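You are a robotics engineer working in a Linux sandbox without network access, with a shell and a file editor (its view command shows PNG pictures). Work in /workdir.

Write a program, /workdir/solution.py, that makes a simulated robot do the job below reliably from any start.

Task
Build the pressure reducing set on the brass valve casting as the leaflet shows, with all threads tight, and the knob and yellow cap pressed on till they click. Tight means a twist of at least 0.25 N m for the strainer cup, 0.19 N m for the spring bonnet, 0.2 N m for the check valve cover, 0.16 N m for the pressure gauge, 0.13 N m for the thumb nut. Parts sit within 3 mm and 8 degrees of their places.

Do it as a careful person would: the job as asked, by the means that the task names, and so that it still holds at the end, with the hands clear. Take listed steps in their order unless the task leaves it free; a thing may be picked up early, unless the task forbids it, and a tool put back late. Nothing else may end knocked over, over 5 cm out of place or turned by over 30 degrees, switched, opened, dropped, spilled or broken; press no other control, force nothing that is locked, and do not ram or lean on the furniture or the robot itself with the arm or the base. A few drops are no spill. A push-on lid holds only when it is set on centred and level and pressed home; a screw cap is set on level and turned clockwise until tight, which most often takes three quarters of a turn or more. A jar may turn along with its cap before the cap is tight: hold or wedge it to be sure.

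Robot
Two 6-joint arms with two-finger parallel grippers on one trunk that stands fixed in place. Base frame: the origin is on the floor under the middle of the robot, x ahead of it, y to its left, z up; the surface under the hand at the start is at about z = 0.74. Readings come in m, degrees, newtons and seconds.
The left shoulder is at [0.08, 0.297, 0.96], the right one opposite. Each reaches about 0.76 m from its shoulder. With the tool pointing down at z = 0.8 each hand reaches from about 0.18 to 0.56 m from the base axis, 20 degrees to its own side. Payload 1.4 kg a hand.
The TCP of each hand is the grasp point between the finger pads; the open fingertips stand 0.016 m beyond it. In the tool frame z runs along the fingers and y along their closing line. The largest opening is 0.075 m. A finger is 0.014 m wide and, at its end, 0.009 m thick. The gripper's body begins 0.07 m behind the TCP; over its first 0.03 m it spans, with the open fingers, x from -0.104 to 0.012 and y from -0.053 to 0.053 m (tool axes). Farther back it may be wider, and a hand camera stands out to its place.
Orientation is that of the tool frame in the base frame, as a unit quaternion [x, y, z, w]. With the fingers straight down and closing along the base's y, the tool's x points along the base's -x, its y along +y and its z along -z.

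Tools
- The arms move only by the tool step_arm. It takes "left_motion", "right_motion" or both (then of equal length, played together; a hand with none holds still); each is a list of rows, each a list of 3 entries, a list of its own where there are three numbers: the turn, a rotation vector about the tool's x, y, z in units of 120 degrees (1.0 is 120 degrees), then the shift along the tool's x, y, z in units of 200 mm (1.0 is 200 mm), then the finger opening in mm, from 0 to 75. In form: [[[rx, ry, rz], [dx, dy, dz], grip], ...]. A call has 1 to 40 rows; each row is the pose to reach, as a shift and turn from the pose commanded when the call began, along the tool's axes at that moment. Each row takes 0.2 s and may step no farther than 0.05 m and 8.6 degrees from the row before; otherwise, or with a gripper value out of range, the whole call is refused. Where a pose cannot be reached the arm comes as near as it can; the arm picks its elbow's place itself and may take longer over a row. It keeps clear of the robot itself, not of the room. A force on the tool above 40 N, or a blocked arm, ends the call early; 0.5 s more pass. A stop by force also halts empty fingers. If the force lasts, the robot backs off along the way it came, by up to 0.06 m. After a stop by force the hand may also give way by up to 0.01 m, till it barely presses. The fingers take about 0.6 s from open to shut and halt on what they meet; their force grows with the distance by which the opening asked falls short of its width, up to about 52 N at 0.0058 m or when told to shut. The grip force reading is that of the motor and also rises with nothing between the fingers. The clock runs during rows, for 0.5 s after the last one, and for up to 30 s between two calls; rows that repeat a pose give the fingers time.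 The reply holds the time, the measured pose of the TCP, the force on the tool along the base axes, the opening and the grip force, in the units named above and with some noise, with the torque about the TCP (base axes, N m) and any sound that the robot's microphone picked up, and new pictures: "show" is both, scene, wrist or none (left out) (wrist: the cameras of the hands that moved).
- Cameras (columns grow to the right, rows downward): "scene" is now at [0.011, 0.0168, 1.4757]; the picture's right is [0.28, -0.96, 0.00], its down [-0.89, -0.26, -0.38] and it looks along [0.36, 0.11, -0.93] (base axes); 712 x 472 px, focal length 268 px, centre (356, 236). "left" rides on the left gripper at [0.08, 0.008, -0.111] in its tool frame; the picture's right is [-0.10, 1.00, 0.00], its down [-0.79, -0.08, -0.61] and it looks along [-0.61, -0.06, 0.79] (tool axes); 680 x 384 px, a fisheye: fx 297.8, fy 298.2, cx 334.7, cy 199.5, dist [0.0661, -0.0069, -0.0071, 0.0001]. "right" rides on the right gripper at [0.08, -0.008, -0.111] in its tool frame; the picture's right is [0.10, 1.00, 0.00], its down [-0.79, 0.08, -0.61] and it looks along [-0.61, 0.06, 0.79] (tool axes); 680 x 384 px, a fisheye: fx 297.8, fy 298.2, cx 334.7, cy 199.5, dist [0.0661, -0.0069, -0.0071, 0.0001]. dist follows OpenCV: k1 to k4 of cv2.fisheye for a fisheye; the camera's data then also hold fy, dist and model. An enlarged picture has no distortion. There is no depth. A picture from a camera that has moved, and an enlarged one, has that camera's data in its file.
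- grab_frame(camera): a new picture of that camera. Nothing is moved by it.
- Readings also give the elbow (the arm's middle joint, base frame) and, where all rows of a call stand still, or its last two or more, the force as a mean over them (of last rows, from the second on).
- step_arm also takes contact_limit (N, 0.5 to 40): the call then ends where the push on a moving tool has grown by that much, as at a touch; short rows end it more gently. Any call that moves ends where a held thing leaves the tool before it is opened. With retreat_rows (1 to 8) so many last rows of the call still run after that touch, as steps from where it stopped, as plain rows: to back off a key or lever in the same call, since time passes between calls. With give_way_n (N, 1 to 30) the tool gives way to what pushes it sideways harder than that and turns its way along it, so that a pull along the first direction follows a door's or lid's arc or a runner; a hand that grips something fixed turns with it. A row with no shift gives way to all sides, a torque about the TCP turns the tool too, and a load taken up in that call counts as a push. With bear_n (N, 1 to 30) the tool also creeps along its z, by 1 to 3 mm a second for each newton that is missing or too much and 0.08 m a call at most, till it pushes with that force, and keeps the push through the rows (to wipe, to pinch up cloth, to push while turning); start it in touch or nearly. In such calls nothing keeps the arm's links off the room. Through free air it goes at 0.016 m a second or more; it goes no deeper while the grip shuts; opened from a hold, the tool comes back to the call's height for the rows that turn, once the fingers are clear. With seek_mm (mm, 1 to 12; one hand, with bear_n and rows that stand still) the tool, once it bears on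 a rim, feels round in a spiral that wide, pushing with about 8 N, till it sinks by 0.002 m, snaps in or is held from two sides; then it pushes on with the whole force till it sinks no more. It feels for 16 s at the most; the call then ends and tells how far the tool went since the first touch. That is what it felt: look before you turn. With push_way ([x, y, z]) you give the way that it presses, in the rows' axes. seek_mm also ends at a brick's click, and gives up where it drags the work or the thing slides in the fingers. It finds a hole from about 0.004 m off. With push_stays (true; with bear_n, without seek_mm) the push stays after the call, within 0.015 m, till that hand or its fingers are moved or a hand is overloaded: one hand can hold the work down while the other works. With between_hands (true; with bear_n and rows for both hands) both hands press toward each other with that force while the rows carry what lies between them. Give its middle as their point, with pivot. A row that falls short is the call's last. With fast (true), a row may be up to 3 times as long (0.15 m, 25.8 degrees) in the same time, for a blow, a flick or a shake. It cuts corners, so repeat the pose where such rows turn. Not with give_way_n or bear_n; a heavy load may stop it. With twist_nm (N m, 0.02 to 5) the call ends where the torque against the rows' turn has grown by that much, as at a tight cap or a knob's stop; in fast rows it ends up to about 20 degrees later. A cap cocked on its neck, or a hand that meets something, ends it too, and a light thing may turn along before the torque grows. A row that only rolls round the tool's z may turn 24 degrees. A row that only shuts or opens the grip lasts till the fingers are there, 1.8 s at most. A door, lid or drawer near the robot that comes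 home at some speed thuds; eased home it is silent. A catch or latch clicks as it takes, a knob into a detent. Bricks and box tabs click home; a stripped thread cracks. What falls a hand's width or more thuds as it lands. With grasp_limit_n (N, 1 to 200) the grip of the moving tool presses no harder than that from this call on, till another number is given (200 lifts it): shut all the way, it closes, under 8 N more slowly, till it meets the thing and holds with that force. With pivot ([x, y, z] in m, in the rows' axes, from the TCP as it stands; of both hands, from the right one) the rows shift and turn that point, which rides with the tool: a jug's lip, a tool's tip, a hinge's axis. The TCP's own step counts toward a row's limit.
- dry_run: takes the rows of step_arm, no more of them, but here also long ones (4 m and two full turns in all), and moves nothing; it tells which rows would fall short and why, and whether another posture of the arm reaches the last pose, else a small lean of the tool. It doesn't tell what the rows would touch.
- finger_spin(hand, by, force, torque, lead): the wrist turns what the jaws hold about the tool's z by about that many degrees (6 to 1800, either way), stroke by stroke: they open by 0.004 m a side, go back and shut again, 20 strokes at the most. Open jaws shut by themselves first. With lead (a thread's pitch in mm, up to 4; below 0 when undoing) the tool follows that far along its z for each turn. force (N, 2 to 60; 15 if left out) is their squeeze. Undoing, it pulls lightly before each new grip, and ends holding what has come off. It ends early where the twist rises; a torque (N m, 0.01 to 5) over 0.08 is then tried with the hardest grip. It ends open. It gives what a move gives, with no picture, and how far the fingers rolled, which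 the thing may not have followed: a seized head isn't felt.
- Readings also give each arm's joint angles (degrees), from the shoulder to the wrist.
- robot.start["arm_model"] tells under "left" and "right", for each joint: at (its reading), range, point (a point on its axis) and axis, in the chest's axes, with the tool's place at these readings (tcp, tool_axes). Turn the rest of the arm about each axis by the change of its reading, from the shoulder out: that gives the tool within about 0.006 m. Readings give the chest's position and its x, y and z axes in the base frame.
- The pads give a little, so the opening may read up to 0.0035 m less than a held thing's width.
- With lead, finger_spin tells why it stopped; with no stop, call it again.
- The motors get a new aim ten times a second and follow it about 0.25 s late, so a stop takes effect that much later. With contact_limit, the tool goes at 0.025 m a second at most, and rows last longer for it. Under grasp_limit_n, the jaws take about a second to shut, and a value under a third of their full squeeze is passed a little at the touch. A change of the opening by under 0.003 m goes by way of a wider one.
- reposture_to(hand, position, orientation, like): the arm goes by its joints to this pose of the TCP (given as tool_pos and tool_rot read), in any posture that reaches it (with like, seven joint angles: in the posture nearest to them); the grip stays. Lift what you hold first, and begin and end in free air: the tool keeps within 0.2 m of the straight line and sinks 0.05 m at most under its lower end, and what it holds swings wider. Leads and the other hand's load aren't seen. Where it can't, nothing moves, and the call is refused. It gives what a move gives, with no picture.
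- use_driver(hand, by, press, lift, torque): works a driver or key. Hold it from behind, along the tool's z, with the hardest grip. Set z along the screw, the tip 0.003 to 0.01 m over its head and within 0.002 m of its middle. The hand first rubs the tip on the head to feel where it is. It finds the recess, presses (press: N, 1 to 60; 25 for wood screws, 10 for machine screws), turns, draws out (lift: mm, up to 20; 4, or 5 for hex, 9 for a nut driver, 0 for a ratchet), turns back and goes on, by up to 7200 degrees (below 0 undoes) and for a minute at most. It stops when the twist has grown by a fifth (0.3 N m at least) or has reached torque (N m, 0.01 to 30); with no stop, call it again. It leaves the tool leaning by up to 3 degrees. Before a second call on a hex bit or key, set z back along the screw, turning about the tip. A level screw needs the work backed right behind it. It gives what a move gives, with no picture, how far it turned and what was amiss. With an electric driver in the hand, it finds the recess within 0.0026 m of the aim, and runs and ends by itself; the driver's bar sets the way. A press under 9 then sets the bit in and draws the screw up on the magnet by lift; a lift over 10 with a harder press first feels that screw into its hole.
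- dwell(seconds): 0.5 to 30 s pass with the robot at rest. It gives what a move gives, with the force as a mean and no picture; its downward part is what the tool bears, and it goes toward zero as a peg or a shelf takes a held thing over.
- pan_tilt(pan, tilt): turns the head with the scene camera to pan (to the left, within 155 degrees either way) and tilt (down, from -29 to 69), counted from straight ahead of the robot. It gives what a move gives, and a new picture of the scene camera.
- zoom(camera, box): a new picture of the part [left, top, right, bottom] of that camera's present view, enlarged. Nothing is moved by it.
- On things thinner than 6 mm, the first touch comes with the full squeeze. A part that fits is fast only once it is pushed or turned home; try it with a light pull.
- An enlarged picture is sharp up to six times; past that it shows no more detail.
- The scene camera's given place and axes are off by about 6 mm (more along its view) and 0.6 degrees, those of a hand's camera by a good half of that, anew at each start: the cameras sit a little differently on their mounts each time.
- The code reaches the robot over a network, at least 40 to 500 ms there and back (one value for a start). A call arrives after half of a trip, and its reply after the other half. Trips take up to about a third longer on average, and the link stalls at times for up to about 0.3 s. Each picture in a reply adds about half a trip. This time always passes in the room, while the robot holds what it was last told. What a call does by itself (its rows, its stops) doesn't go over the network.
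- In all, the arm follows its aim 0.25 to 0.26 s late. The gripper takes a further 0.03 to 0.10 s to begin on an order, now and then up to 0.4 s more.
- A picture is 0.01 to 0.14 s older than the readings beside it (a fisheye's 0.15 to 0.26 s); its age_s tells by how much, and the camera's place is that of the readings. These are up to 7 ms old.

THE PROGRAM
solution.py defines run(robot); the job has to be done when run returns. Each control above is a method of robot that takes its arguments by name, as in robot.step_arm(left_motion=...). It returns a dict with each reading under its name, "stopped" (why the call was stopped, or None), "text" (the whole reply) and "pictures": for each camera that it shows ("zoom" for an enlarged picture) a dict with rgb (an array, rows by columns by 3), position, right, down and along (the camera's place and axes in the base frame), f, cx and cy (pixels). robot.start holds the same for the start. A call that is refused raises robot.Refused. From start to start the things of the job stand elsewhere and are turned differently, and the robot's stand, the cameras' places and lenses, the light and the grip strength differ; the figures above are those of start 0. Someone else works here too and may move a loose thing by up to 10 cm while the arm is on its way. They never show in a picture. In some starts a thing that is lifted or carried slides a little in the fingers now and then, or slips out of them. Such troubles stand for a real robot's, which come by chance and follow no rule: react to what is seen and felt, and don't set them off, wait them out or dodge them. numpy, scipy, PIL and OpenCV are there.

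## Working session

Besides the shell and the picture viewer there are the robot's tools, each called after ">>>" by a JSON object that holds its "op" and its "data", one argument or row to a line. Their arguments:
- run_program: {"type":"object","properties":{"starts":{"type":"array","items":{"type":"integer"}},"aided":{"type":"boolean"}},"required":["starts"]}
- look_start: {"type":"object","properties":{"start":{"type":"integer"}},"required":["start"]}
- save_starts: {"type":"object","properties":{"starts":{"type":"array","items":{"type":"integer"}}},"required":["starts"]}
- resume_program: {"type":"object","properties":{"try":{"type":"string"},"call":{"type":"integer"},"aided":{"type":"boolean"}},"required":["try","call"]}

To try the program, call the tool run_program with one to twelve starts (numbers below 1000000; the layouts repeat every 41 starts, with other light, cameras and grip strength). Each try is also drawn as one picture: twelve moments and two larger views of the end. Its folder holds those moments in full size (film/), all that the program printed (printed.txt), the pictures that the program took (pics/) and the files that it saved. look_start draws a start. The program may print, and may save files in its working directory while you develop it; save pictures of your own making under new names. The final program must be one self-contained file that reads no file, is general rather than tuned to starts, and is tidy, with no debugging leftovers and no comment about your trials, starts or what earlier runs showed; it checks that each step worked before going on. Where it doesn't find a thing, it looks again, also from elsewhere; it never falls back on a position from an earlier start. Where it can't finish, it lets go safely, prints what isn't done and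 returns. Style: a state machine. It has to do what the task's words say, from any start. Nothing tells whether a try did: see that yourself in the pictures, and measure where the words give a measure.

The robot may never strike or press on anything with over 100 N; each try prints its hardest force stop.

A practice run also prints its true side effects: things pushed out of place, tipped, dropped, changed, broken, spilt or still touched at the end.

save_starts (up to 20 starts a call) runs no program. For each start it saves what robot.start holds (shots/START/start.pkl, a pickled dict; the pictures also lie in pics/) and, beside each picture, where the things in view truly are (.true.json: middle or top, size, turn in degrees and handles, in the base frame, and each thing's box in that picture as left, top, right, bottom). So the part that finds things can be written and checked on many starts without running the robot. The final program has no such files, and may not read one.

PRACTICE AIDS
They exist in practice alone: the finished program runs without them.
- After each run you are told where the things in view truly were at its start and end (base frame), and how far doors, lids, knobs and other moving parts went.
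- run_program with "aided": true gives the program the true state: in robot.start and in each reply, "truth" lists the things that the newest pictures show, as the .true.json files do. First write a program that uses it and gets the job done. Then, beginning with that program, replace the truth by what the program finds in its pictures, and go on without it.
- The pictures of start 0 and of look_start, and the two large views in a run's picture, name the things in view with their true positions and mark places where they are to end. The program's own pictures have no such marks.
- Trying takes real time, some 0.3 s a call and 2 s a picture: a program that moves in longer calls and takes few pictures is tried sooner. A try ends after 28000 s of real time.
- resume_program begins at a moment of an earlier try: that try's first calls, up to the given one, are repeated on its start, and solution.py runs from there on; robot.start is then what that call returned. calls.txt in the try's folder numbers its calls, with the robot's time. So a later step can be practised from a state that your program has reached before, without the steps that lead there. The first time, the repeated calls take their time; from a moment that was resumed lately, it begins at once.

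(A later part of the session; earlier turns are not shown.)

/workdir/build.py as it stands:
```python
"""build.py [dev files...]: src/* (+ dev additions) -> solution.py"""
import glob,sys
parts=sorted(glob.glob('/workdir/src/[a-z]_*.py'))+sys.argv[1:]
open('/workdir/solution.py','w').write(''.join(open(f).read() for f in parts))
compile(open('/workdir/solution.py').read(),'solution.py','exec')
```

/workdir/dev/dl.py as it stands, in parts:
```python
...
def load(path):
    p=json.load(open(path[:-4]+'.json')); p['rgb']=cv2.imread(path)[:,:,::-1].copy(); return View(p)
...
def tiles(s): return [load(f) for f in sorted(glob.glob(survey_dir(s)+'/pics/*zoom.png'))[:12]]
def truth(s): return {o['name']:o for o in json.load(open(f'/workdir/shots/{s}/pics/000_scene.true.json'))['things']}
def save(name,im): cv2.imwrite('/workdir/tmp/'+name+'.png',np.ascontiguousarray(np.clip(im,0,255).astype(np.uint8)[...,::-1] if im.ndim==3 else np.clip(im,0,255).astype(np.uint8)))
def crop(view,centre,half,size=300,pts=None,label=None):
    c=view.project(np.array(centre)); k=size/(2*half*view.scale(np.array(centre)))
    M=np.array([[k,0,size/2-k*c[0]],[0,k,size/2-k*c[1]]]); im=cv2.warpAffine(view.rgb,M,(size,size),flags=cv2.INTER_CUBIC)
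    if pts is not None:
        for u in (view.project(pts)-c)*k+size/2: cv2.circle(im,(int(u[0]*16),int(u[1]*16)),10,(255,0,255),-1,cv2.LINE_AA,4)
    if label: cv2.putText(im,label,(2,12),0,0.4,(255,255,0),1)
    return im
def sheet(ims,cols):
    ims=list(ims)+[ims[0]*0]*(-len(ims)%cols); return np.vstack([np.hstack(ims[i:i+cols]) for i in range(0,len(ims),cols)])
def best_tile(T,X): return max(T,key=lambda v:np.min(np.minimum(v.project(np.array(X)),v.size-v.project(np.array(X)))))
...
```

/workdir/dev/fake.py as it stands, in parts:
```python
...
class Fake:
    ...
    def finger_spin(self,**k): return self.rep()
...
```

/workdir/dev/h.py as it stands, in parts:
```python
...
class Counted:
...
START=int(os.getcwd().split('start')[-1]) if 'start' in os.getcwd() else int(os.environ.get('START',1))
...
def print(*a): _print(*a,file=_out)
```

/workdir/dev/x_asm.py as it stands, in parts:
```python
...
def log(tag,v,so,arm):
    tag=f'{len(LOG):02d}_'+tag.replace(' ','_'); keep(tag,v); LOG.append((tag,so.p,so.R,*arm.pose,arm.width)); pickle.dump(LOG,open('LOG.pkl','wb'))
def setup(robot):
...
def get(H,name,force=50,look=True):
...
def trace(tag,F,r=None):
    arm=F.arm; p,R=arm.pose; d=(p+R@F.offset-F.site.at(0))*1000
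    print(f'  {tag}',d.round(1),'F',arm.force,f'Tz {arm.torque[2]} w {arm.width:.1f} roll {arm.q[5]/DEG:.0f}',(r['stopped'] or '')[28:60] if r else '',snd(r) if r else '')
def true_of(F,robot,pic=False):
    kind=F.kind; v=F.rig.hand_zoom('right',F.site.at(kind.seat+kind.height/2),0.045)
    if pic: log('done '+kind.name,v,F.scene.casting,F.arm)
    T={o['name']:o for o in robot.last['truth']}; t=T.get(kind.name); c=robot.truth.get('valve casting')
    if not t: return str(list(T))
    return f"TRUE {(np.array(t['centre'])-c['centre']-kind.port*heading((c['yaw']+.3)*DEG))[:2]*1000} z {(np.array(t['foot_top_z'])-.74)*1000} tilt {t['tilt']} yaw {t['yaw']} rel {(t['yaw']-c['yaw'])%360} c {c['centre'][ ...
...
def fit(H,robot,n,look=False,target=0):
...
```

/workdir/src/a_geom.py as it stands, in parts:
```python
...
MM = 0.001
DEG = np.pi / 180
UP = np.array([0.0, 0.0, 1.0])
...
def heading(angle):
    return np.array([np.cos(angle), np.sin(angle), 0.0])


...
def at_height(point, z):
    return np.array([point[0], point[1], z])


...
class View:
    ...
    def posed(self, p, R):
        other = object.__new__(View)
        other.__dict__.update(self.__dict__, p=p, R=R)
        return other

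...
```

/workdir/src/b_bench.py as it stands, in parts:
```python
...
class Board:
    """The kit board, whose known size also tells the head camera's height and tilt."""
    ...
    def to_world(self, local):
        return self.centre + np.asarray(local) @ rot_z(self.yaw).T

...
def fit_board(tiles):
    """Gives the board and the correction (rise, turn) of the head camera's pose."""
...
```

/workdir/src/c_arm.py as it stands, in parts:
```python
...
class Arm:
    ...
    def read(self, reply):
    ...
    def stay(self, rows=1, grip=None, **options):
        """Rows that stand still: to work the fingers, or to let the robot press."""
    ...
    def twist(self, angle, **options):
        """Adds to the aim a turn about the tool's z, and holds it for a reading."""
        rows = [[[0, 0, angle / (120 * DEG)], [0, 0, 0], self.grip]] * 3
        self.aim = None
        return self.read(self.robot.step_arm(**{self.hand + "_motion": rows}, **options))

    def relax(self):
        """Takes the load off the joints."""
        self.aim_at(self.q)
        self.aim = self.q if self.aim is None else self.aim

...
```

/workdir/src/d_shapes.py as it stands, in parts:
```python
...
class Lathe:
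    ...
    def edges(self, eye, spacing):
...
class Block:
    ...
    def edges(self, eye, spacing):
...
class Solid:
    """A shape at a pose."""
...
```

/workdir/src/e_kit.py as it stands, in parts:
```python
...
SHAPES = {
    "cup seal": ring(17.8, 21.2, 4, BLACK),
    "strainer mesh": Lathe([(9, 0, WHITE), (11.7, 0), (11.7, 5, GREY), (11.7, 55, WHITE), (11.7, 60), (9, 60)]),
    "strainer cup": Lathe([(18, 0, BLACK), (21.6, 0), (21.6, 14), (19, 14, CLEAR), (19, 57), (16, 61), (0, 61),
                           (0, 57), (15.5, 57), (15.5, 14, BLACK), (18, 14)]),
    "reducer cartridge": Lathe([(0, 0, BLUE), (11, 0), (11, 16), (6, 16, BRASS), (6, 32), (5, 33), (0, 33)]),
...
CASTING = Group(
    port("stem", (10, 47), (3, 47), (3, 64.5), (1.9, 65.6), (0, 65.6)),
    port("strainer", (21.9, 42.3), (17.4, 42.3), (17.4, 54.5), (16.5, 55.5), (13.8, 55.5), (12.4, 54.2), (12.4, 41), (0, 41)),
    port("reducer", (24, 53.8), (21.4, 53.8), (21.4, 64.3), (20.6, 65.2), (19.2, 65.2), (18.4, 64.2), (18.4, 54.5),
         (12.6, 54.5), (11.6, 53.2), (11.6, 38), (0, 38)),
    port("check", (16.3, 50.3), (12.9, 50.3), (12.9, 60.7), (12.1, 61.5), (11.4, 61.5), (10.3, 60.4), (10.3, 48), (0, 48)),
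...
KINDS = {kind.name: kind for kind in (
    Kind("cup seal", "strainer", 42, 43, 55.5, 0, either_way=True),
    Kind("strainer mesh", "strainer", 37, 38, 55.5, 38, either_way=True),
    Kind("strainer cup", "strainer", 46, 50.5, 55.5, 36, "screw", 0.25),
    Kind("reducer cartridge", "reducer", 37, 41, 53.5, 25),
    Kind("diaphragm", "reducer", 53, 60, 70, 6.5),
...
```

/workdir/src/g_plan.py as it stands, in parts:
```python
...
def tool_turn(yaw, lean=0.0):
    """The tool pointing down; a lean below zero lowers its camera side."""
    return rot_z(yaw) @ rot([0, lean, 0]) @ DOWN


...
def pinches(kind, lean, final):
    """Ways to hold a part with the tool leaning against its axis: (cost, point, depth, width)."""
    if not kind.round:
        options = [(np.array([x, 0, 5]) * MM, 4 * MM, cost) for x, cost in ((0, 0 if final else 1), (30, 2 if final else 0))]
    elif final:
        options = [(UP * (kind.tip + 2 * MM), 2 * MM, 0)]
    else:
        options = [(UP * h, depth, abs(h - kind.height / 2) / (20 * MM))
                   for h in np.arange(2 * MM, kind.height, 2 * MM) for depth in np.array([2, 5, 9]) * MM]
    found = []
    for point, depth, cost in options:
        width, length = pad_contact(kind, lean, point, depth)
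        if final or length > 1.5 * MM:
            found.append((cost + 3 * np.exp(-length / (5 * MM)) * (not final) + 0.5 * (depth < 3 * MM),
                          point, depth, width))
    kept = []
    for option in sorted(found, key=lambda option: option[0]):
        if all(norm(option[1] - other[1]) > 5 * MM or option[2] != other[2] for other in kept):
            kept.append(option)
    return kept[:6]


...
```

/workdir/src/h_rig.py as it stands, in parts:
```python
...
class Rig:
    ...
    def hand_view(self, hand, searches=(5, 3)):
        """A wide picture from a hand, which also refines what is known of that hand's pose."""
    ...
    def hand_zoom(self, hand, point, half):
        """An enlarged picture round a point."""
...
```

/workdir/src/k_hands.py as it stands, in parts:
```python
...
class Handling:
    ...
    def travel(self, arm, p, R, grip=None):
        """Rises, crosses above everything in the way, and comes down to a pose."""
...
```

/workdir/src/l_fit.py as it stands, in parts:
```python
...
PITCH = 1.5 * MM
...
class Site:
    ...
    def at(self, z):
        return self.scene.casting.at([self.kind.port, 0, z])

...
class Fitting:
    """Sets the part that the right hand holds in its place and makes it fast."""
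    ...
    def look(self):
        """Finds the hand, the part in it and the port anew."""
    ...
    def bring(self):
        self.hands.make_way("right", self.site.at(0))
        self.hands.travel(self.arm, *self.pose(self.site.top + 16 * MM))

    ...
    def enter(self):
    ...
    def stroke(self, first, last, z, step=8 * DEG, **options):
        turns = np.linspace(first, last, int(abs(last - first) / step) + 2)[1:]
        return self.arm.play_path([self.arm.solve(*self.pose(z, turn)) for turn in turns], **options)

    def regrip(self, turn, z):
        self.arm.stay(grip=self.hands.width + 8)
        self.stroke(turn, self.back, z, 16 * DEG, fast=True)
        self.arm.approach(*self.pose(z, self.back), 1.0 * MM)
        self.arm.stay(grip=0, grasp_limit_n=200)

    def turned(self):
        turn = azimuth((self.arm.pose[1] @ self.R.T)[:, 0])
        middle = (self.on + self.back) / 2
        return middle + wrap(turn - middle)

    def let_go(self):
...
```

```bash
cd /workdir && sed -i 's/for x, cost in ((0, 0 if final else 1), (30, 2 if final else 0))\]/for x, cost in ((30, 0), (0, 9 if final else 1))]/' src/g_plan.py && cat > dev/x_r.py <<'E'
def side(F,tag):
    X=F.site.at(.062); log(tag,F.rig.hand_zoom('left',X,0.01),F.scene.casting,F.arm)
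def nut(H,robot,mode):
    k=KINDS['thumb nut']; get(H,k.name,200,False); F=Fitting(H); arm=F.arm; L=H.rig.arms['left']
    F.bring(); F.look(); X=F.site.at(.062)
    RL=tool_turn(-70*DEG,-40*DEG); C=X-0.33*heading(-70*DEG); C[2]=0.93
    H.travel(L,C-RL@L.mount_p,RL,grip=75); H.rig.hand_view('left'); side(F,'above')
    F.enter(); side(F,'entered'); turn=total=0; z=k.start
    if mode==3: arm.relax(); F.regrip(0,z); turn=F.turned(); side(F,'regripped')
    if mode==2:
        for i in range(4):
            r=robot.finger_spin(hand='right',by=500,lead=1.5,torque=.15,force=25); arm.read(r); arm.aim=None; arm.grip=arm.width; print(r['text'][:300].replace('\n',' ')); side(F,f'spin{i}')
    else:
        for i in range(11):
            z=max(k.start-PITCH*total/2/np.pi,k.seat)
            if turn-F.on<25*DEG: F.regrip(turn,z); turn=F.turned()
            r=F.stroke(turn,F.on,z,step=7.5*DEG,twist_nm=0.17,**(dict(bear_n=[5,4,0,9][mode]) if mode!=1 or i==0 else {})); now=F.turned(); total+=turn-now
            trace(f'turn {(turn-now)/DEG:.0f} tot {total/DEG:.0f}',F,r); turn=now; side(F,f't{total/DEG:.0f}')
            if r['stopped'] and total>900*DEG: break
        if turn-F.on<25*DEG: F.regrip(turn,z); turn=F.turned()
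        r=arm.stay(6,bear_n=12); LL=[]; t0=F.turned()
        for i in range(20):
            r=arm.twist(1.5*DEG,bear_n=12); LL.append(f"{(t0-F.turned())/DEG:.1f}:{arm.torque[2]:.2f}{r.get('heard','')}")
            if arm.torque[2]>.45 or r.get('heard'): break
        print(*LL)
    F.let_go(); side(F,'end'); print(true_of(F,robot,True)[:0],robot.truth['stop lever'])
def run(robot):
    robot=Counted(robot); H=setup(robot)
    try: fit(H,robot,'stop lever'); nut(H,robot,START//41)
    except Exception as e: print('TROUBLE',traceback.format_exc()[-900:])
E
python3 build.py dev/h.py dev/x_asm.py dev/x_r.py
```

```text
(no output)
```

>>> {"op": "run_program", "data": {
  "starts": [1,42,83,124],
  "aided": true
}}

```text
start 1: the program ran to its end; ended at 376 s after 267 calls; force stops 0; side effects: none; picture: runs/024_start1/film.png
truly, at the start (base frame, m): valve casting middle [0.465, -0.198, 0.773], turned 86.0 degrees; strainer mesh middle [0.552, 0.32, 0.794], turned -90.0 degrees; cup seal middle [0.414, 0.32, 0.766], turned -90.0 degrees; reducer cartridge middle [0.48, 0.389, 0.757], turned 51.0 degrees; diaphragm middle [0.414, 0.25, 0.771], turned -90.0 degrees; slip ring middle [0.372, 0.4, 0.745], turned -157.0 degrees; coil spring middle [0.339, 0.325, 0.774], turned -102.0 degrees; spring plate middle [0.363, 0.013, 0.763], turned -54.0 degrees; check valve middle [0.387, 0.182, 0.772], turned -28.0 degrees; fibre washer middle [0.414, 0.11, 0.766], turned -90.0 degrees; stop lever middle [0.35, 0.224, 0.766], turned -90.0 degrees; strainer cup middle [0.541, 0.098, 0.785], turned 9.0 degrees; spring bonnet middle [0.58, 0.261, 0.791], turned 46.0 degrees; setting knob middle [0.538, 0.394, 0.749], turned 76.0 degrees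; check valve cover middle [0.352, -0.162, 0.753], turned 94.0 degrees; test point cap middle [0.3, 0.236, 0.748], turned 105.0 degrees
truly, at the end (base frame, m): valve casting middle [0.466, -0.198, 0.773], turned 86.0 degrees; spring plate middle [0.363, 0.013, 0.763], turned -54.0 degrees; check valve middle [0.387, 0.182, 0.772], turned -28.0 degrees; fibre washer middle [0.414, 0.11, 0.766], turned -90.0 degrees; stop lever middle [0.455, -0.336, 0.794], turned 86.0 degrees; check valve cover middle [0.352, -0.162, 0.753], turned 94.0 degrees; test point cap middle [0.3, 0.236, 0.748], turned 105.0 degrees; pressure gauge middle [0.354, -0.077, 0.761], turned 126.0 degrees; thumb nut middle [0.457, -0.312, 0.803], turned -142.0 degrees; reducer kit board middle [0.452, 0.18, 0.754], turned -90.0 degrees; reducer leaflet middle [0.726, -0.05, 0.873], turned -90.0 degrees

start 42: the program ran to its end; ended at 386 s after 236 calls; force stops 0; side effects: none; picture: runs/024_start42/film.png
truly, at the start (base frame, m): valve casting middle [0.465, -0.198, 0.773], turned 86.0 degrees; strainer mesh middle [0.552, 0.32, 0.794], turned -90.0 degrees; cup seal middle [0.414, 0.32, 0.766], turned -90.0 degrees; reducer cartridge middle [0.48, 0.389, 0.757], turned 52.0 degrees; diaphragm middle [0.414, 0.25, 0.771], turned -90.0 degrees; slip ring middle [0.372, 0.4, 0.745], turned -157.0 degrees; coil spring middle [0.339, 0.325, 0.774], turned -102.0 degrees; spring plate middle [0.363, 0.013, 0.763], turned -54.0 degrees; check valve middle [0.387, 0.182, 0.772], turned -28.0 degrees; fibre washer middle [0.414, 0.11, 0.766], turned -90.0 degrees; stop lever middle [0.35, 0.224, 0.766], turned -90.0 degrees; strainer cup middle [0.541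, 0.098, 0.785], turned 9.0 degrees; spring bonnet middle [0.58, 0.261, 0.791], turned 46.0 degrees; setting knob middle [0.538, 0.394, 0.749], turned 76.0 degrees; check valve cover middle [0.352, -0.162, 0.753], turned 94.0 degrees; test point cap middle [0.3, 0.236, 0.748], turned 105.0 degrees
truly, at the end (base frame, m): valve casting middle [0.467, -0.198, 0.773], turned 85.0 degrees; spring plate middle [0.363, 0.013, 0.763], turned -54.0 degrees; check valve middle [0.387, 0.182, 0.772], turned -28.0 degrees; fibre washer middle [0.414, 0.11, 0.766], turned -90.0 degrees; stop lever middle [0.457, -0.335, 0.794], turned 86.0 degrees; check valve cover middle [0.352, -0.162, 0.753], turned 94.0 degrees; test point cap middle [0.3, 0.236, 0.748], turned 105.0 degrees; pressure gauge middle [0.354, -0.077, 0.761], turned 126.0 degrees; thumb nut middle [0.458, -0.312, 0.803], turned -141.0 degrees; reducer leaflet middle [0.726, -0.05, 0.873], turned -90.0 degrees; reducer kit board middle [0.452, 0.18, 0.754], turned -90.0 degrees

start 83: the program ran to its end; ended at 366 s after 200 calls; force stops 0; side effects: none; picture: runs/024_start83/film.png
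truly, at the start (base frame, m): valve casting middle [0.465, -0.198, 0.773], turned 86.0 degrees; strainer mesh middle [0.552, 0.32, 0.794], turned -90.0 degrees; cup seal middle [0.414, 0.32, 0.766], turned -90.0 degrees; reducer cartridge middle [0.48, 0.389, 0.757], turned 51.0 degrees; diaphragm middle [0.414, 0.25, 0.771], turned -90.0 degrees; slip ring middle [0.372, 0.4, 0.745], turned -157.0 degrees; coil spring middle [0.339, 0.325, 0.774], turned -102.0 degrees; spring plate middle [0.363, 0.013, 0.763], turned -54.0 degrees; check valve middle [0.387, 0.182, 0.772], turned -28.0 degrees; fibre washer middle [0.414, 0.11, 0.766], turned -90.0 degrees; stop lever middle [0.35, 0.224, 0.766], turned -90.0 degrees; strainer cup middle [0.541, 0.098, 0.785], turned 9.0 degrees; spring bonnet middle [0.58, 0.261, 0.791], turned 46.0 degrees; setting knob middle [0.538, 0.394, 0.749], turned 76.0 degrees; check valve cover middle [0.352, -0.162, 0.753], turned 94.0 degrees; test point cap middle [0.3, 0.236, 0.748], turned 105.0 degrees
truly, at the end (base frame, m): valve casting middle [0.469, -0.202, 0.773], turned 80.0 degrees; diaphragm middle [0.414, 0.25, 0.771], turned -90.0 degrees; spring plate middle [0.363, 0.013, 0.763], turned -54.0 degrees; check valve middle [0.387, 0.182, 0.772], turned -28.0 degrees; fibre washer middle [0.414, 0.11, 0.766], turned -90.0 degrees; stop lever middle [0.376, -0.293, 0.745], turned 174.0 degrees; check valve cover middle [0.352, -0.162, 0.753], turned 94.0 degrees; test point cap middle [0.3, 0.236, 0.748], turned 105.0 degrees; pressure gauge middle [0.354, -0.077, 0.761], turned 126.0 degrees; thumb nut middle [0.265, -0.233, 0.749], turned 173.0 degrees; reducer kit board middle [0.452, 0.18, 0.754], turned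 -90.0 degrees; reducer leaflet middle [0.726, -0.05, 0.873], turned -90.0 degrees

start 124: the program ran to its end; ended at 346 s after 261 calls; force stops 0; side effects: none; picture: runs/024_start124/film.png
truly, at the start (base frame, m): valve casting middle [0.465, -0.198, 0.773], turned 86.0 degrees; strainer mesh middle [0.552, 0.32, 0.794], turned -90.0 degrees; cup seal middle [0.414, 0.32, 0.766], turned -90.0 degrees; reducer cartridge middle [0.48, 0.389, 0.757], turned 52.0 degrees; diaphragm middle [0.414, 0.25, 0.771], turned -90.0 degrees; slip ring middle [0.372, 0.4, 0.745], turned -157.0 degrees; coil spring middle [0.339, 0.325, 0.774], turned -102.0 degrees; spring plate middle [0.363, 0.013, 0.763], turned -54.0 degrees; check valve middle [0.387, 0.182, 0.772], turned -28.0 degrees; fibre washer middle [0.414, 0.11, 0.766], turned -90.0 degrees; stop lever middle [0.35, 0.224, 0.766], turned -90.0 degrees; strainer cup middle [0.541, 0.098, 0.785], turned 9.0 degrees; spring bonnet middle [0.58, 0.261, 0.791], turned 46.0 degrees; setting knob middle [0.538, 0.394, 0.749], turned 76.0 degrees; check valve cover middle [0.352, -0.162, 0.753], turned 94.0 degrees; test point cap middle [0.3, 0.236, 0.748], turned 105.0 degrees
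truly, at the end (base frame, m): valve casting middle [0.468, -0.198, 0.773], turned 85.0 degrees; diaphragm middle [0.414, 0.25, 0.771], turned -90.0 degrees; coil spring middle [0.339, 0.325, 0.774], turned -102.0 degrees; spring plate middle [0.363, 0.013, 0.763], turned -54.0 degrees; check valve middle [0.387, 0.183, 0.772], turned -28.0 degrees; fibre washer middle [0.414, 0.11, 0.766], turned -90.0 degrees; stop lever middle [0.455, -0.336, 0.794], turned 85.0 degrees; check valve cover middle [0.352, -0.162, 0.753], turned 94.0 degrees; test point cap middle [0.3, 0.236, 0.748], turned 105.0 degrees; pressure gauge middle [0.354, -0.077, 0.761], turned 126.0 degrees; thumb nut middle [0.458, -0.312, 0.803], turned -151.0 degrees; reducer kit board middle [0.452, 0.18, 0.754], turned -90.0 degrees; reducer leaflet middle [0.726, -0.05, 0.873], turned -90.0 degrees
```

```bash
cd /workdir; for s in 1 42 83 124; do echo == $s; cut -c1-170 runs/024_start$s/OUT.txt | sed 's/\[(.t_mean.*//' ; done; python3 - <<'E'
exec(open('/workdir/dev/dl.py').read())
ims=[]
for s in (1,42,124):
    D=f'/workdir/runs/024_start{s}/'; L=[l for l in pickle.load(open(D+'LOG.pkl','rb'))]
    k=[i for i,l in enumerate(L) if 'above' in l[0]][0]; row=[]
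    for l in L[k+1:k+10]:
        if 'done' in l[0]: break
        row.append(crop(load(D+l[0]+'.png'),Solid(CASTING,l[1],l[2]).at([-.113,0,.062]),.018,220,None,l[0]))
    ims+=row+[row[0]*0]*(9-len(row))
save('m',sheet(ims,9))
E
```

```text
== 1
off [7.7  3.29 0.  ]
pick left stop lever c 3.8 mat 1 sh 0.43 miss [ 0.28 -0.27 -1.08] w 17.0 17.0 15.7
pick right stop lever c 0.8 mat 1 sh 0.49 miss [-0.84 -1.2  -0.96] w 17.0 17.0 15.6
  held [30.79 -0.01 20.58] axis [-0.58 -0.36] sh 0.31
  yaw 0 span -5 0 top 66
  port [ 0.75 -0.54  0.01] 0.61 held [30.42  0.49 21.9 ] [-0.33 -0.3 ]
  lined up [ 0.6 -0.3 67.7] F [-0.1  0.   1.2] Tz -0.02 w 15.6 roll 79  
  sink [ 0.4  0.1 59.6] F [1.4 0.1 2. ] Tz 0.02 w 15.6 roll 79  
  sink [ 0.8  1.8 51.5] F [0.  0.  1.7] Tz -0.06 w 15.6 roll 79  
  sink [ 0.8  2.  48.4] F [-1.1  0.8  2.9] Tz 0.01 w 15.6 roll 79  
   TRUE [ -2.71 -25.24] z [48. 60.] tilt 0 yaw 86.0 rel 0.0 c [0.465, -0.198] 86.0 t=122 n=111
pick right thumb nut c 3.5 mat 1 sh 0.73 miss [ 0.89  1.59 -1.04] w 19.0 19.0 19.0
pick right thumb nut c 0.8 mat 1 sh 0.73 miss [ 0.55  0.05 -0.33] w 19.0 19.0 18.7
  held [ 0.68  0.09 22.16] axis [-1.14 -0.28] sh 0.57
  lined up [-0.8  0.5 67.7] F [-0.7 -0.7 -1.4] Tz 0.03 w 18.7 roll -3  
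  sink [-0.   0.4 61.8] F [-4.5 -0.1  2.6] Tz 0.0 w 18.7 roll -3  
  sink [ 0.6  0.  61.7] F [-5.3  1.1  3.2] Tz 0.01 w 18.7 roll -3  
  turn 125 tot 125 [ 1.4  1.  60.9] F [ 2.5 -2.4  8.9] Tz 0.05 w 18.3 roll 116  
  turn 240 tot 365 [ 0.7  0.2 56. ] F [ 0.7 -2.2  8.6] Tz 0.07 w 17.7 roll 116  
  turn 240 tot 605 [ 0.7  0.9 55.4] F [ 2.6 -1.2  9.1] Tz 0.07 w 17.5 roll 116  
  turn 240 tot 845 [ 0.7  0.2 54.1] F [ 0.3 -2.3 10.4] Tz 0.08 w 17.3 roll 116  
  turn 240 tot 1085 [ 0.4  0.  52.4] F [ 0.  -2.2  9.6] Tz 0.08 w 18.3 roll 116  
  turn 240 tot 1325 [ 0.  -0.2 52.5] F [-1.3 -2.2  9. ] Tz 0.09 w 18.1 roll 116  
  turn 240 tot 1564 [ 0.2 -0.2 52.8] F [ 0.9 -2.4  8.5] Tz 0.06 w 17.5 roll 116  
  turn 240 tot 1804 [ 1.   0.5 52.3] F [ 1.1 -2.4 10.6] Tz 0.04 w 17.2 roll 116  
  turn 240 tot 2044 [ 0.8  0.6 52.5] F [ 2.7 -1.8  7.8] Tz 0.06 w 17.3 roll 116  
  turn 196 tot 2240 [ 2.2 -1.3 53. ] F [ 0.2  0.6 -0.8] Tz -0.06 w 17.5 roll 71 d): the torque grew by the amoun 
0.2:0.07 0.4:0.13 1.3:0.20 3.1:0.26 4.1:0.28 5.8:0.30 7.0:0.34 8.3:0.35 9.7:0.35 11.3:0.37 12.6:0.36 13.9:0.36 15.4:0.42 16.6:0.41 18.4:0.44 19.6:0.52
 {'name': 'stop lever', 'centre': [0.455, -0.336, 0.794], 'size': [0.065, 0.017, 0.012], 'yaw': 86.0, 'tilt': 0, 'foot_top_z': [0.788, 0.8]}
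== 42
off [-4.91  2.72  0.  ]
pick left stop lever c 2.6 mat 1 sh 0.51 miss [0.06 0.04 0.07] w 17.0 17.0 16.0
pick right stop lever c 0.5 mat 1 sh 0.64 miss [-0.14  0.05 -0.93] w 17.0 17.0 15.6
  held [30.85  0.46 16.99] axis [-4.89 -0.17] sh 0.60
  yaw 0 span -5 0 top 66
  port [ 0.42 -0.26  0.  ] 0.62 held [31.51  1.11 16.91] [-4.65 -0.1 ]
  lined up [ 0.2  0.1 67.3] F [0.8 0.1 1.5] Tz -0.03 w 15.6 roll 80  
  sink [ 0.8 -0.2 58.1] F [ 0.2 -0.1  0.8] Tz -0.03 w 15.6 roll 80  
  sink [ 1.1  0.5 50.3] F [-0.7 -0.7  3. ] Tz -0.02 w 15.6 roll 80  
   TRUE [ -2.71 -25.24] z [48. 60.] tilt 0 yaw 87.0 rel 1.0 c [0.465, -0.198] 86.0 t=132 n=109
pick right thumb nut c 2.7 mat 1 sh 0.75 miss [-0.9  -0.93 -1.31] w 19.0 19.0 18.3
  held [ 0.3   0.4  22.97] axis [-0.79 -0.11] sh 0.43
  lined up [ 0.7 -0.2 68.3] F [0.3 0.3 1. ] Tz -0.01 w 18.3 roll -4  
  sink [ 0.3  0.4 62. ] F [0.6 0.2 4. ] Tz 0.05 w 18.3 roll -4  
  sink [-0.  -0.4 61.9] F [2.4 0.5 5. ] Tz 0.07 w 18.3 roll -4  
  turn 124 tot 124 [ 0.5  0.7 60.9] F [-1.5 -1.8  8. ] Tz 0.04 w 18.3 roll 115  
  turn 240 tot 364 [-0.  -0.2 57.4] F [ 3.8 -1.4 -0.3] Tz 0.01 w 18.1 roll 115  
  turn 239 tot 604 [ 1.1  0.9 57.3] F [ 5.  -0.8 -0.2] Tz 0.04 w 17.5 roll 115  
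  turn 240 tot 844 [ 0.7  0.  55.9] F [ 4.7 -2.1  0.4] Tz 0.07 w 18.2 roll 115  
  turn 240 tot 1084 [ 0.8  0.  54.9] F [ 1.5 -1.1 -0.1] Tz 0.07 w 18.6 roll 115  
  turn 240 tot 1324 [ 0.5 -0.8 52.9] F [ 4.  -0.9 -1.7] Tz 0.08 w 17.4 roll 115  
  turn 240 tot 1564 [ 0.1 -0.4 52.7] F [ 6.4 -2.3 -1. ] Tz 0.03 w 18.3 roll 116  
  turn 240 tot 1804 [ 0.1 -0.9 52.4] F [-0.2 -0.9 -0.1] Tz 0.08 w 18.5 roll 115  
  turn 240 tot 2044 [ 0.9 -0.2 53.2] F [ 4.9  0.4 -0.1] Tz 0.05 w 17.4 roll 116  
  turn 151 tot 2194 [ 1.6 -0.4 54.1] F [-6.   1.6 -0.3] Tz -0.24 w 17.2 roll 28 d): the torque grew by the amoun 
0.1:0.03 0.3:0.13 1.0:0.21 2.2:0.26 3.8:0.28 5.0:0.26 6.6:0.29 7.8:0.28 9.3:0.33 10.6:0.40 12.1:0.35 13.4:0.38 14.7:0.38 16.1:0.42 17.5:0.43 19.2:0.46
 {'name': 'stop lever', 'centre': [0.457, -0.335, 0.794], 'size': [0.065, 0.017, 0.012], 'yaw': 86.0, 'tilt': 0, 'foot_top_z': [0.788, 0.8]}
== 83
off [-2.34  3.67  0.  ]
pick left stop lever c 3.8 mat 1 sh 0.58 miss [-0.56  1.6  -1.27] w 17.0 17.0 16.0
pick right stop lever c 0.7 mat 1 sh 0.51 miss [0.16 1.16 0.75] w 17.0 17.0 15.4
  held [29.47  0.14 15.7 ] axis [-4.    0.25] sh 0.55
  yaw 0 span -5 0 top 66
  port [ 1.02 -0.14  0.  ] 0.31 held [29.84  0.78 15.16] [-4.9   0.39]
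  lined up [ 0.6  0.3 70. ] F [ 3.3 -1.   4.3] Tz 0.04 w 15.4 roll 81  
  sink [ 0.3 -0.8 69. ] F [ 0.8 -0.9  6.5] Tz 0.02 w 15.4 roll 81  
  seek [ 1.1 -0.5 63.6] F [0.8 0.3 1. ] Tz -0.01 w 15.4 roll 81 ): it sank and bears again, or i 
  port [-0.7  -0.03 -0.  ] 0.32 held [29.89  0.66 15.63] [-3.72  0.39]
  lined up [-1.1  0.3 66.9] F [-3.8  0.2 -0.6] Tz -0.01 w 15.4 roll 82  
  sink [ 1.7 -0.3 61.7] F [-2.2  0.9  4.6] Tz -0.02 w 15.4 roll 82  
  sink [ 1.9  1.  61.6] F [ 1.4 -1.3  7.9] Tz -0.03 w 15.4 roll 81  
  seek [ 2.5  0.7 56.5] F [-0.3 -0.3  1.5] Tz 0.03 w 15.4 roll 81 ): it sank and bears again, or i 
  port [ 0.74 -0.07 -0.  ] 0.28 held [29.77  1.15 17.04] [1.57 0.37]
  lined up [ 1.3 -0.1 69.8] F [ 0.8 -0.7  1. ] Tz 0.03 w 15.4 roll 79  
  sink [-1.4  0.6 59. ] F [-0.5  0.3  1.8] Tz 0.01 w 15.4 roll 79  
  sink [-0.6  0.2 55.7] F [-0.9 -0.9  5.7] Tz 0.01 w 15.4 roll 79  
  seek [ 2.1  0.3 49.8] F [-6.3 -2.7  9.4] Tz -0.03 w 15.4 roll 80  
   TRUE [-81.71  17.76] z [-2. 13.] tilt 2 yaw 174.0 rel 88.0 c [0.465, -0.198] 86.0 t=175 n=147
pick right thumb nut c 2.8 mat 1 sh 0.72 miss [-0.11  0.29  0.35] w 19.0 19.0 18.5
  held [ 0.23  0.03 21.8 ] axis [-0.27 -0.19] sh 0.64
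  lined up [-0.2 -0.3 67.1] F [ 0.2 -0.5  0.5] Tz 0.0 w 18.5 roll -3  
  sink [ 0.5  0.1 65.6] F [ 1.8 -0.5  6.6] Tz 0.03 w 18.5 roll -3  
  seek [ 0.2 -2.7 63.3] F [ 4.   1.7 10.6] Tz -0.03 w 18.5 roll -4  
t: 249.3 left_tool_pos: [0.3808, -0.1374, 0.9116] left_tool_rot: [0.556, 0.75, -0.2, 0.296] left_contact_force: [1.0, 1.0, 0.0] left_mean force: [-0.04, 0.09, -0.07] left
t: 273.5 left_tool_pos: [0.3809, -0.1373, 0.9115] left_tool_rot: [0.556, 0.75, -0.2, 0.296] left_contact_force: [0.1, 0.1, -0.4] left_torque: [-0.03, 0.02, 0.01] left_gri
t: 333.3 left_tool_pos: [0.3809, -0.1373, 0.9114] left_tool_rot: [0.556, 0.75, -0.2, 0.296] left_contact_force: [0.1, 0.9, 0.9] left_mean force: [0.0, -0.07, -0.07] left_
t: 359.1 left_tool_pos: [0.3809, -0.1373, 0.9113] left_tool_rot: [0.556, 0.75, -0.2, 0.296] left_contact_force: [-0.6, 0.9, -0.8] left_torque: [0.02, -0.03, 0.0] left_gri
 {'name': 'stop lever', 'centre': [0.376, -0.293, 0.745], 'size': [0.065, 0.017, 0.012], 'yaw': 174.0, 'tilt': 2, 'foot_top_z': [0.738, 0.753]}
== 124
off [-2.1 -3.9  0. ]
pick left stop lever c 3.8 mat 0 sh 0.53 miss [ 0.61  0.02 -0.07] w 17.0 17.0 16.0
pick right stop lever c 0.6 mat 0 sh 0.58 miss [0.24 0.47 0.34] w 17.0 17.0 15.6
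  held [29.71  1.2  15.11] axis [-4.41  0.13] sh 0.48
  yaw 0 span -5 0 top 66
  port [ 0.96 -0.46  0.  ] 0.59 held [29.43  1.24 14.42] [-5.41  0.19]
  lined up [ 0.8 -0.8 67.1] F [0.3 0.1 1. ] Tz 0.01 w 15.6 roll 81  
  sink [ 0.6 -0.5 56.9] F [ 0.8 -0.2  1.7] Tz -0.04 w 15.6 roll 81  
  sink [ 1.   1.6 50. ] F [ 3.3 -2.   3.9] Tz 0.02 w 15.6 roll 81  
   TRUE [ -2.71 -25.24] z [48. 60.] tilt 0 yaw 87.0 rel 1.0 c [0.465, -0.198] 86.0 t=109 n=107
pick right thumb nut c 2.5 mat 1 sh 0.72 miss [-0.45  0.01 -0.41] w 19.0 19.0 18.4
  held [ 0.61  0.15 22.8 ] axis [0.25 0.04] sh 0.54
  lined up [ 1.   0.4 70.4] F [ 2.  -0.5  1.7] Tz 0.01 w 18.4 roll 1  
  sink [-0.2  0.7 61.1] F [-3.7  0.   2.7] Tz -0.03 w 18.4 roll 1  
  turn 239 tot 239 [ 0.3  0.8 57.8] F [-1.1 -1.9 13.4] Tz 0.04 w 17.4 roll 115  
  turn 240 tot 479 [ 0.2  1.  55.5] F [ 0.2 -2.4 11. ] Tz 0.08 w 17.9 roll 115  
  turn 239 tot 718 [ 0.4  0.3 53.4] F [-1.8 -2.4 12. ] Tz 0.06 w 18.5 roll 115  
  turn 240 tot 958 [ 0.4 -0.2 52.6] F [-1.8 -2.5 13. ] Tz 0.05 w 17.3 roll 115  
  turn 240 tot 1198 [ 0.6  0.2 51.5] F [-1.6 -2.8 12.9] Tz 0.07 w 17.9 roll 115  
  turn 240 tot 1437 [ 0.9  0.6 51.9] F [-0.5 -1.8 13. ] Tz 0.08 w 18.6 roll 115  
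  turn 239 tot 1676 [ 0.4 -0.3 51. ] F [-0.5 -2.8 12.3] Tz 0.08 w 17.3 roll 115  
  turn 240 tot 1916 [ 1.8  1.2 53.1] F [-2.  -2.6 13. ] Tz 0.07 w 17.7 roll 115  
  turn 239 tot 2156 [ 1.6  0.6 51.5] F [-1.7 -2.  12.3] Tz 0.09 w 18.4 roll 115  
  turn 23 tot 2179 [ 1.6  0.8 55.4] F [4.3 1.2 2.3] Tz -0.05 w 17.9 roll -89 ): the torque grew by the amount 
0.3:0.19 1.4:0.25 2.6:0.28 4.2:0.27 5.5:0.26 6.8:0.25 8.1:0.33 9.4:0.33 10.7:0.30 12.3:0.35 13.5:0.40 14.7:0.37 16.3:0.38 17.5:0.45 18.9:0.44 20.2:0.45 22.0:0.46
 {'name': 'stop lever', 'centre': [0.455, -0.336, 0.794], 'size': [0.065, 0.017, 0.012], 'yaw': 85.0, 'tilt': 0, 'foot_top_z': [0.788, 0.8]}
```

View /workdir/tmp/m.png

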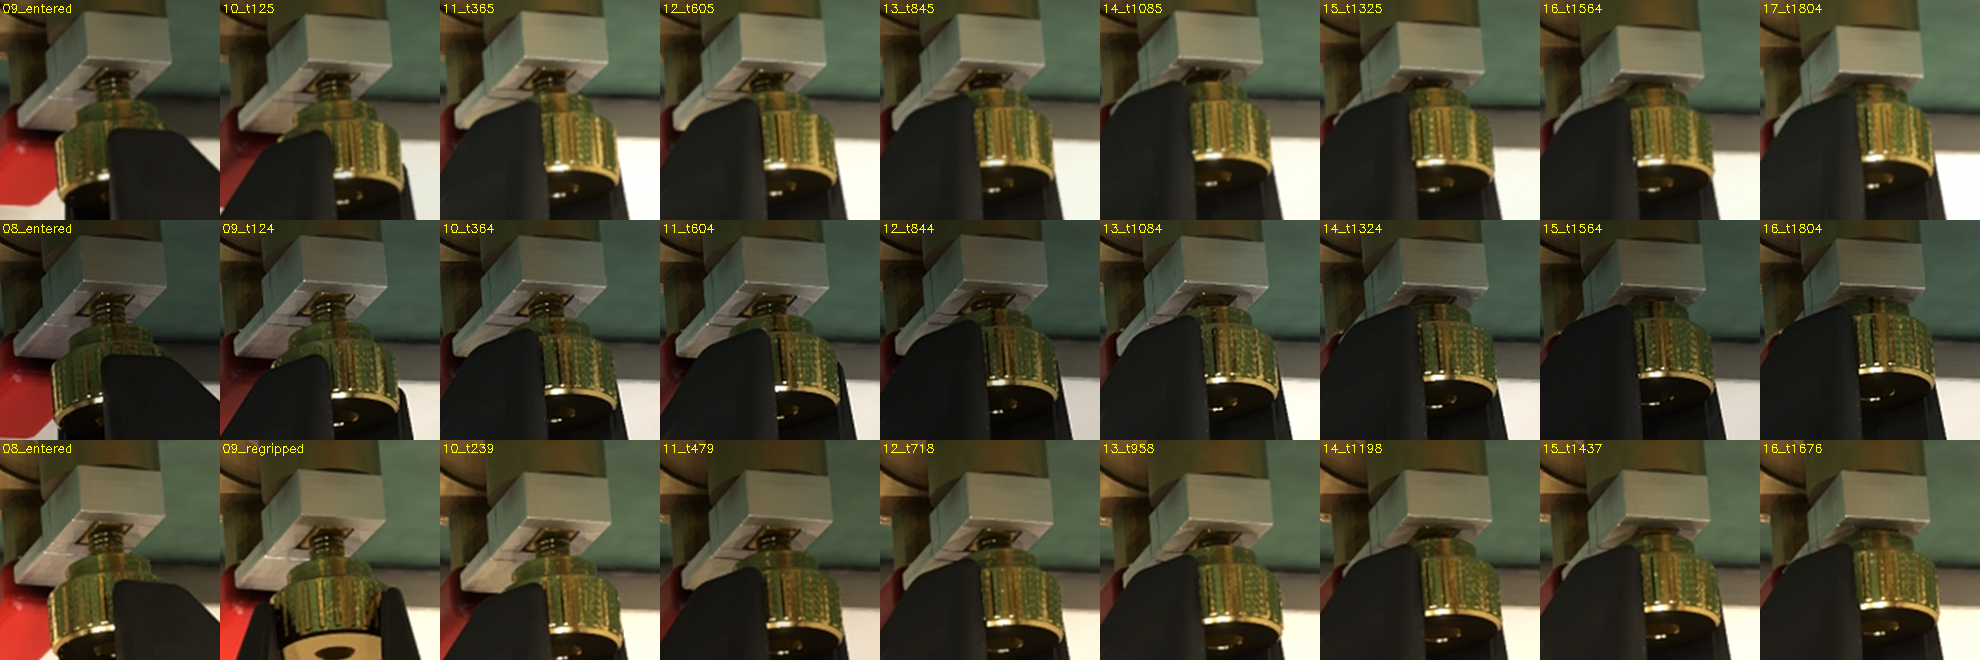

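```bash
cd /workdir && python3 - <<'E'
exec(open('/workdir/dev/dl.py').read())
ims=[]
for s,pick in ((83,None),(124,None)):
    D=f'/workdir/runs/024_start{s}/'; L=[l for l in pickle.load(open(D+'LOG.pkl','rb'))]
    for l in L:
        if 'lever' not in l[0] or 'pick' in l[0] or (s==124 and 'done' in l[0]): continue
        v=load(D+l[0]+'.png')
        so=Solid(SHAPES['stop lever'] if 'held' in l[0] else CASTING,l[1],l[2])
        X=so.at([0.015,0,0]) if 'held' in l[0] else so.at([-.113,0,.062])
        ims.append(crop(v,X,.045,480,so.edges(v.p,1.5*MM)[0],f'{s} '+l[0]))
save('m',sheet(ims,4))
E
```

```text
Traceback (most recent call last):
  File "<stdin>", line 10, in <module>
  File "<string>", line 18, in crop
cv2.error: OpenCV(4.12.0) :-1: error: (-5:Bad argument) in function 'circle'
> Overload resolution failed:
>  - Can't parse 'center'. Sequence item with index 1 has a wrong type
>  - Can't parse 'center'. Sequence item with index 1 has a wrong type
```

View /workdir/tmp/m.png

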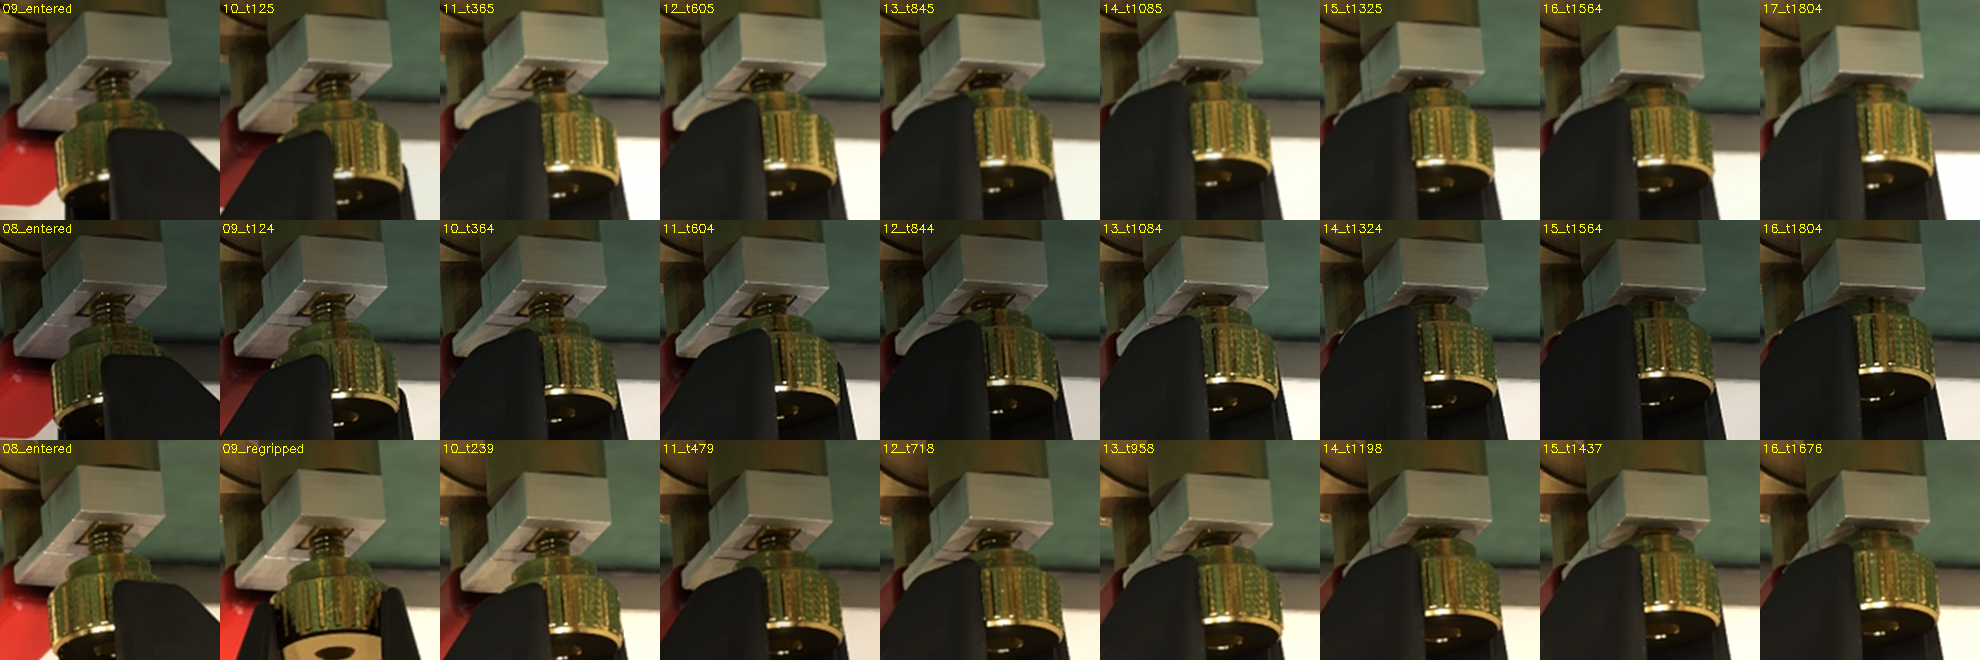

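```bash
cd /workdir && sed -i 's/for u in (view.project(pts)-c)\*k+size\/2:/for u in np.clip((view.project(pts)-c)*k+size\/2,-99,9999):/' dev/dl.py && python3 - <<'E'
exec(open('/workdir/dev/dl.py').read())
ims=[]
for s,pick in ((83,None),(124,None)):
    D=f'/workdir/runs/024_start{s}/'; L=[l for l in pickle.load(open(D+'LOG.pkl','rb'))]
    for l in L:
        if 'lever' not in l[0] or 'pick' in l[0] or 'done' in l[0]: continue
        v=load(D+l[0]+'.png')
        so=Solid(SHAPES['stop lever'] if 'held' in l[0] else CASTING,l[1],l[2])
        X=so.at([0.015,0,0]) if 'held' in l[0] else so.at([-.113,0,.062])
        ims.append(crop(v,X,.045,480,so.edges(v.p,1.5*MM)[0],f'{s} '+l[0]))
save('m',sheet(ims,3))
E
```

```text
(no output)
```

View /workdir/tmp/m.png

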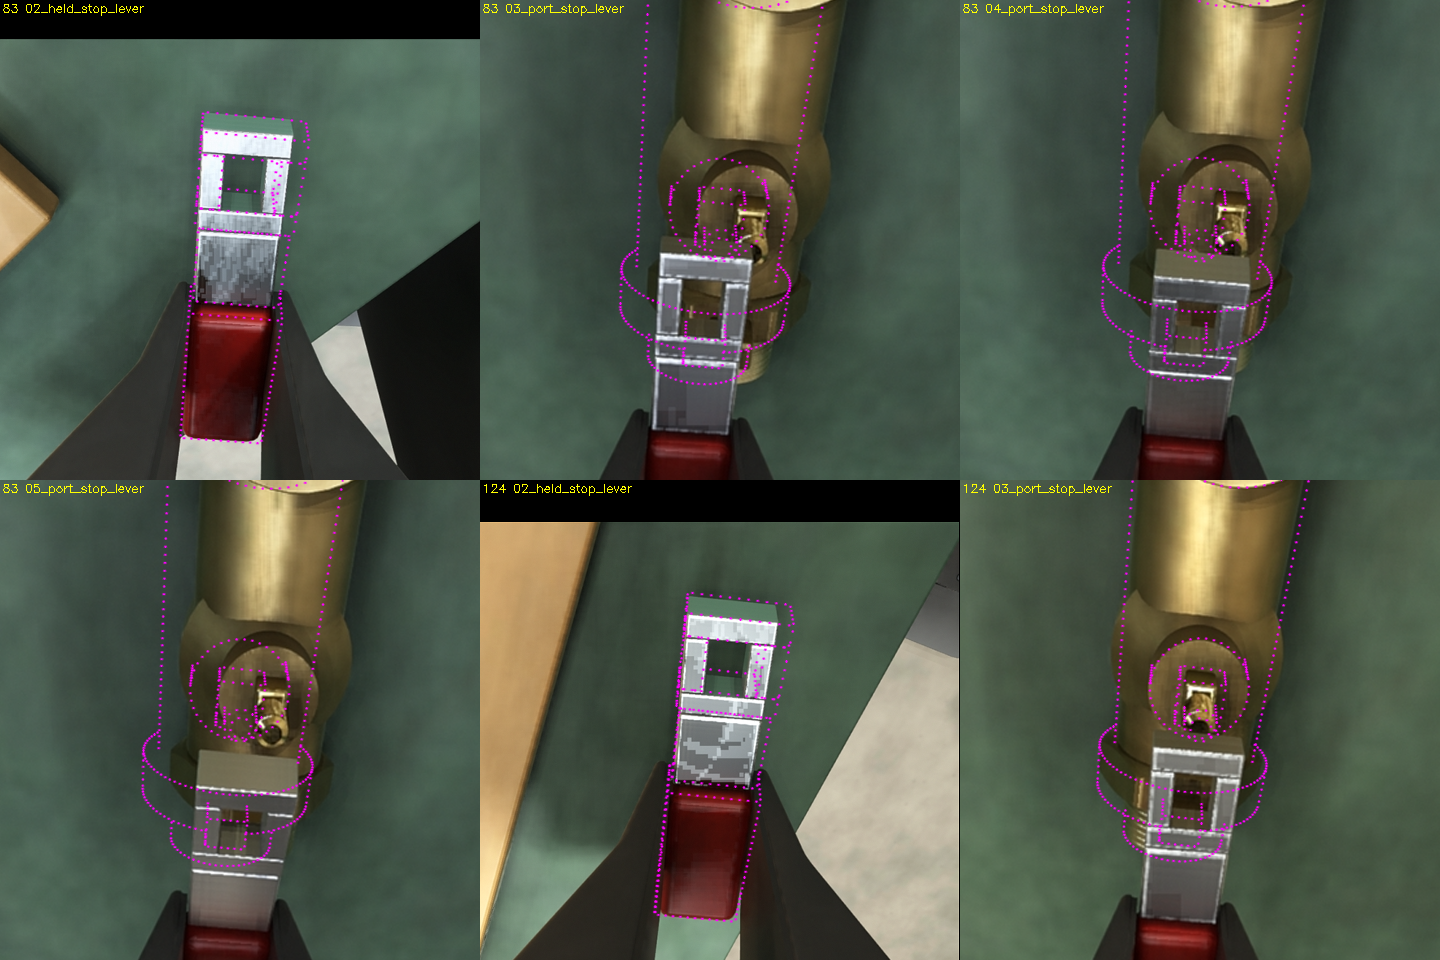

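```bash
cd /workdir && cat > dev/p0.py <<'E'
exec(open('/workdir/dev/dl.py').read())
def survey(s):
    f=f'/workdir/tmp/sv{s}.pkl'; T=tiles(s)
    if not os.path.exists(f):
        b,rise,tilt=fit_board(T); pickle.dump((b.centre,b.yaw,rise,tilt),open(f,'wb'))
    c,yaw,rise,tilt=pickle.load(open(f,'rb')); b=Board(c,yaw); T=[v.posed(v.p+UP*rise,tilt@v.R) for v in T]
    tr=truth(s); off=at_height(b.to_world([-.038,.140,0])-tr['cup seal']['centre'],0)
    for o in tr.values(): o['centre']=np.array(o['centre'])+off
    return T,b,tr
if __name__=='__main__':
    ims=[]
    names=[n for n in KINDS if n not in('pressure gauge','thumb nut')]
    for s in (0,3,4,5,7,8,9,10,13,14,15,19):
        T,b,tr=survey(s)
        for n in names:
            X=tr[n]['centre']; ims.append(crop(best_tile(T,X),X,.04 if KINDS[n].height>.035 or 'lever' in n else .028,130,None,str(s)))
    save('m',sheet(ims,len(names)))
E
python3 dev/p0.py
```

```text
Traceback (most recent call last):
  File "/workdir/dev/p0.py", line 16, in <module>
    X=tr[n]['centre']; ims.append(crop(best_tile(T,X),X,.04 if KINDS[n].height>.035 or 'lever' in n else .028,130,None,str(s)))
      ~~^^^
KeyError: 'test point cap'
```

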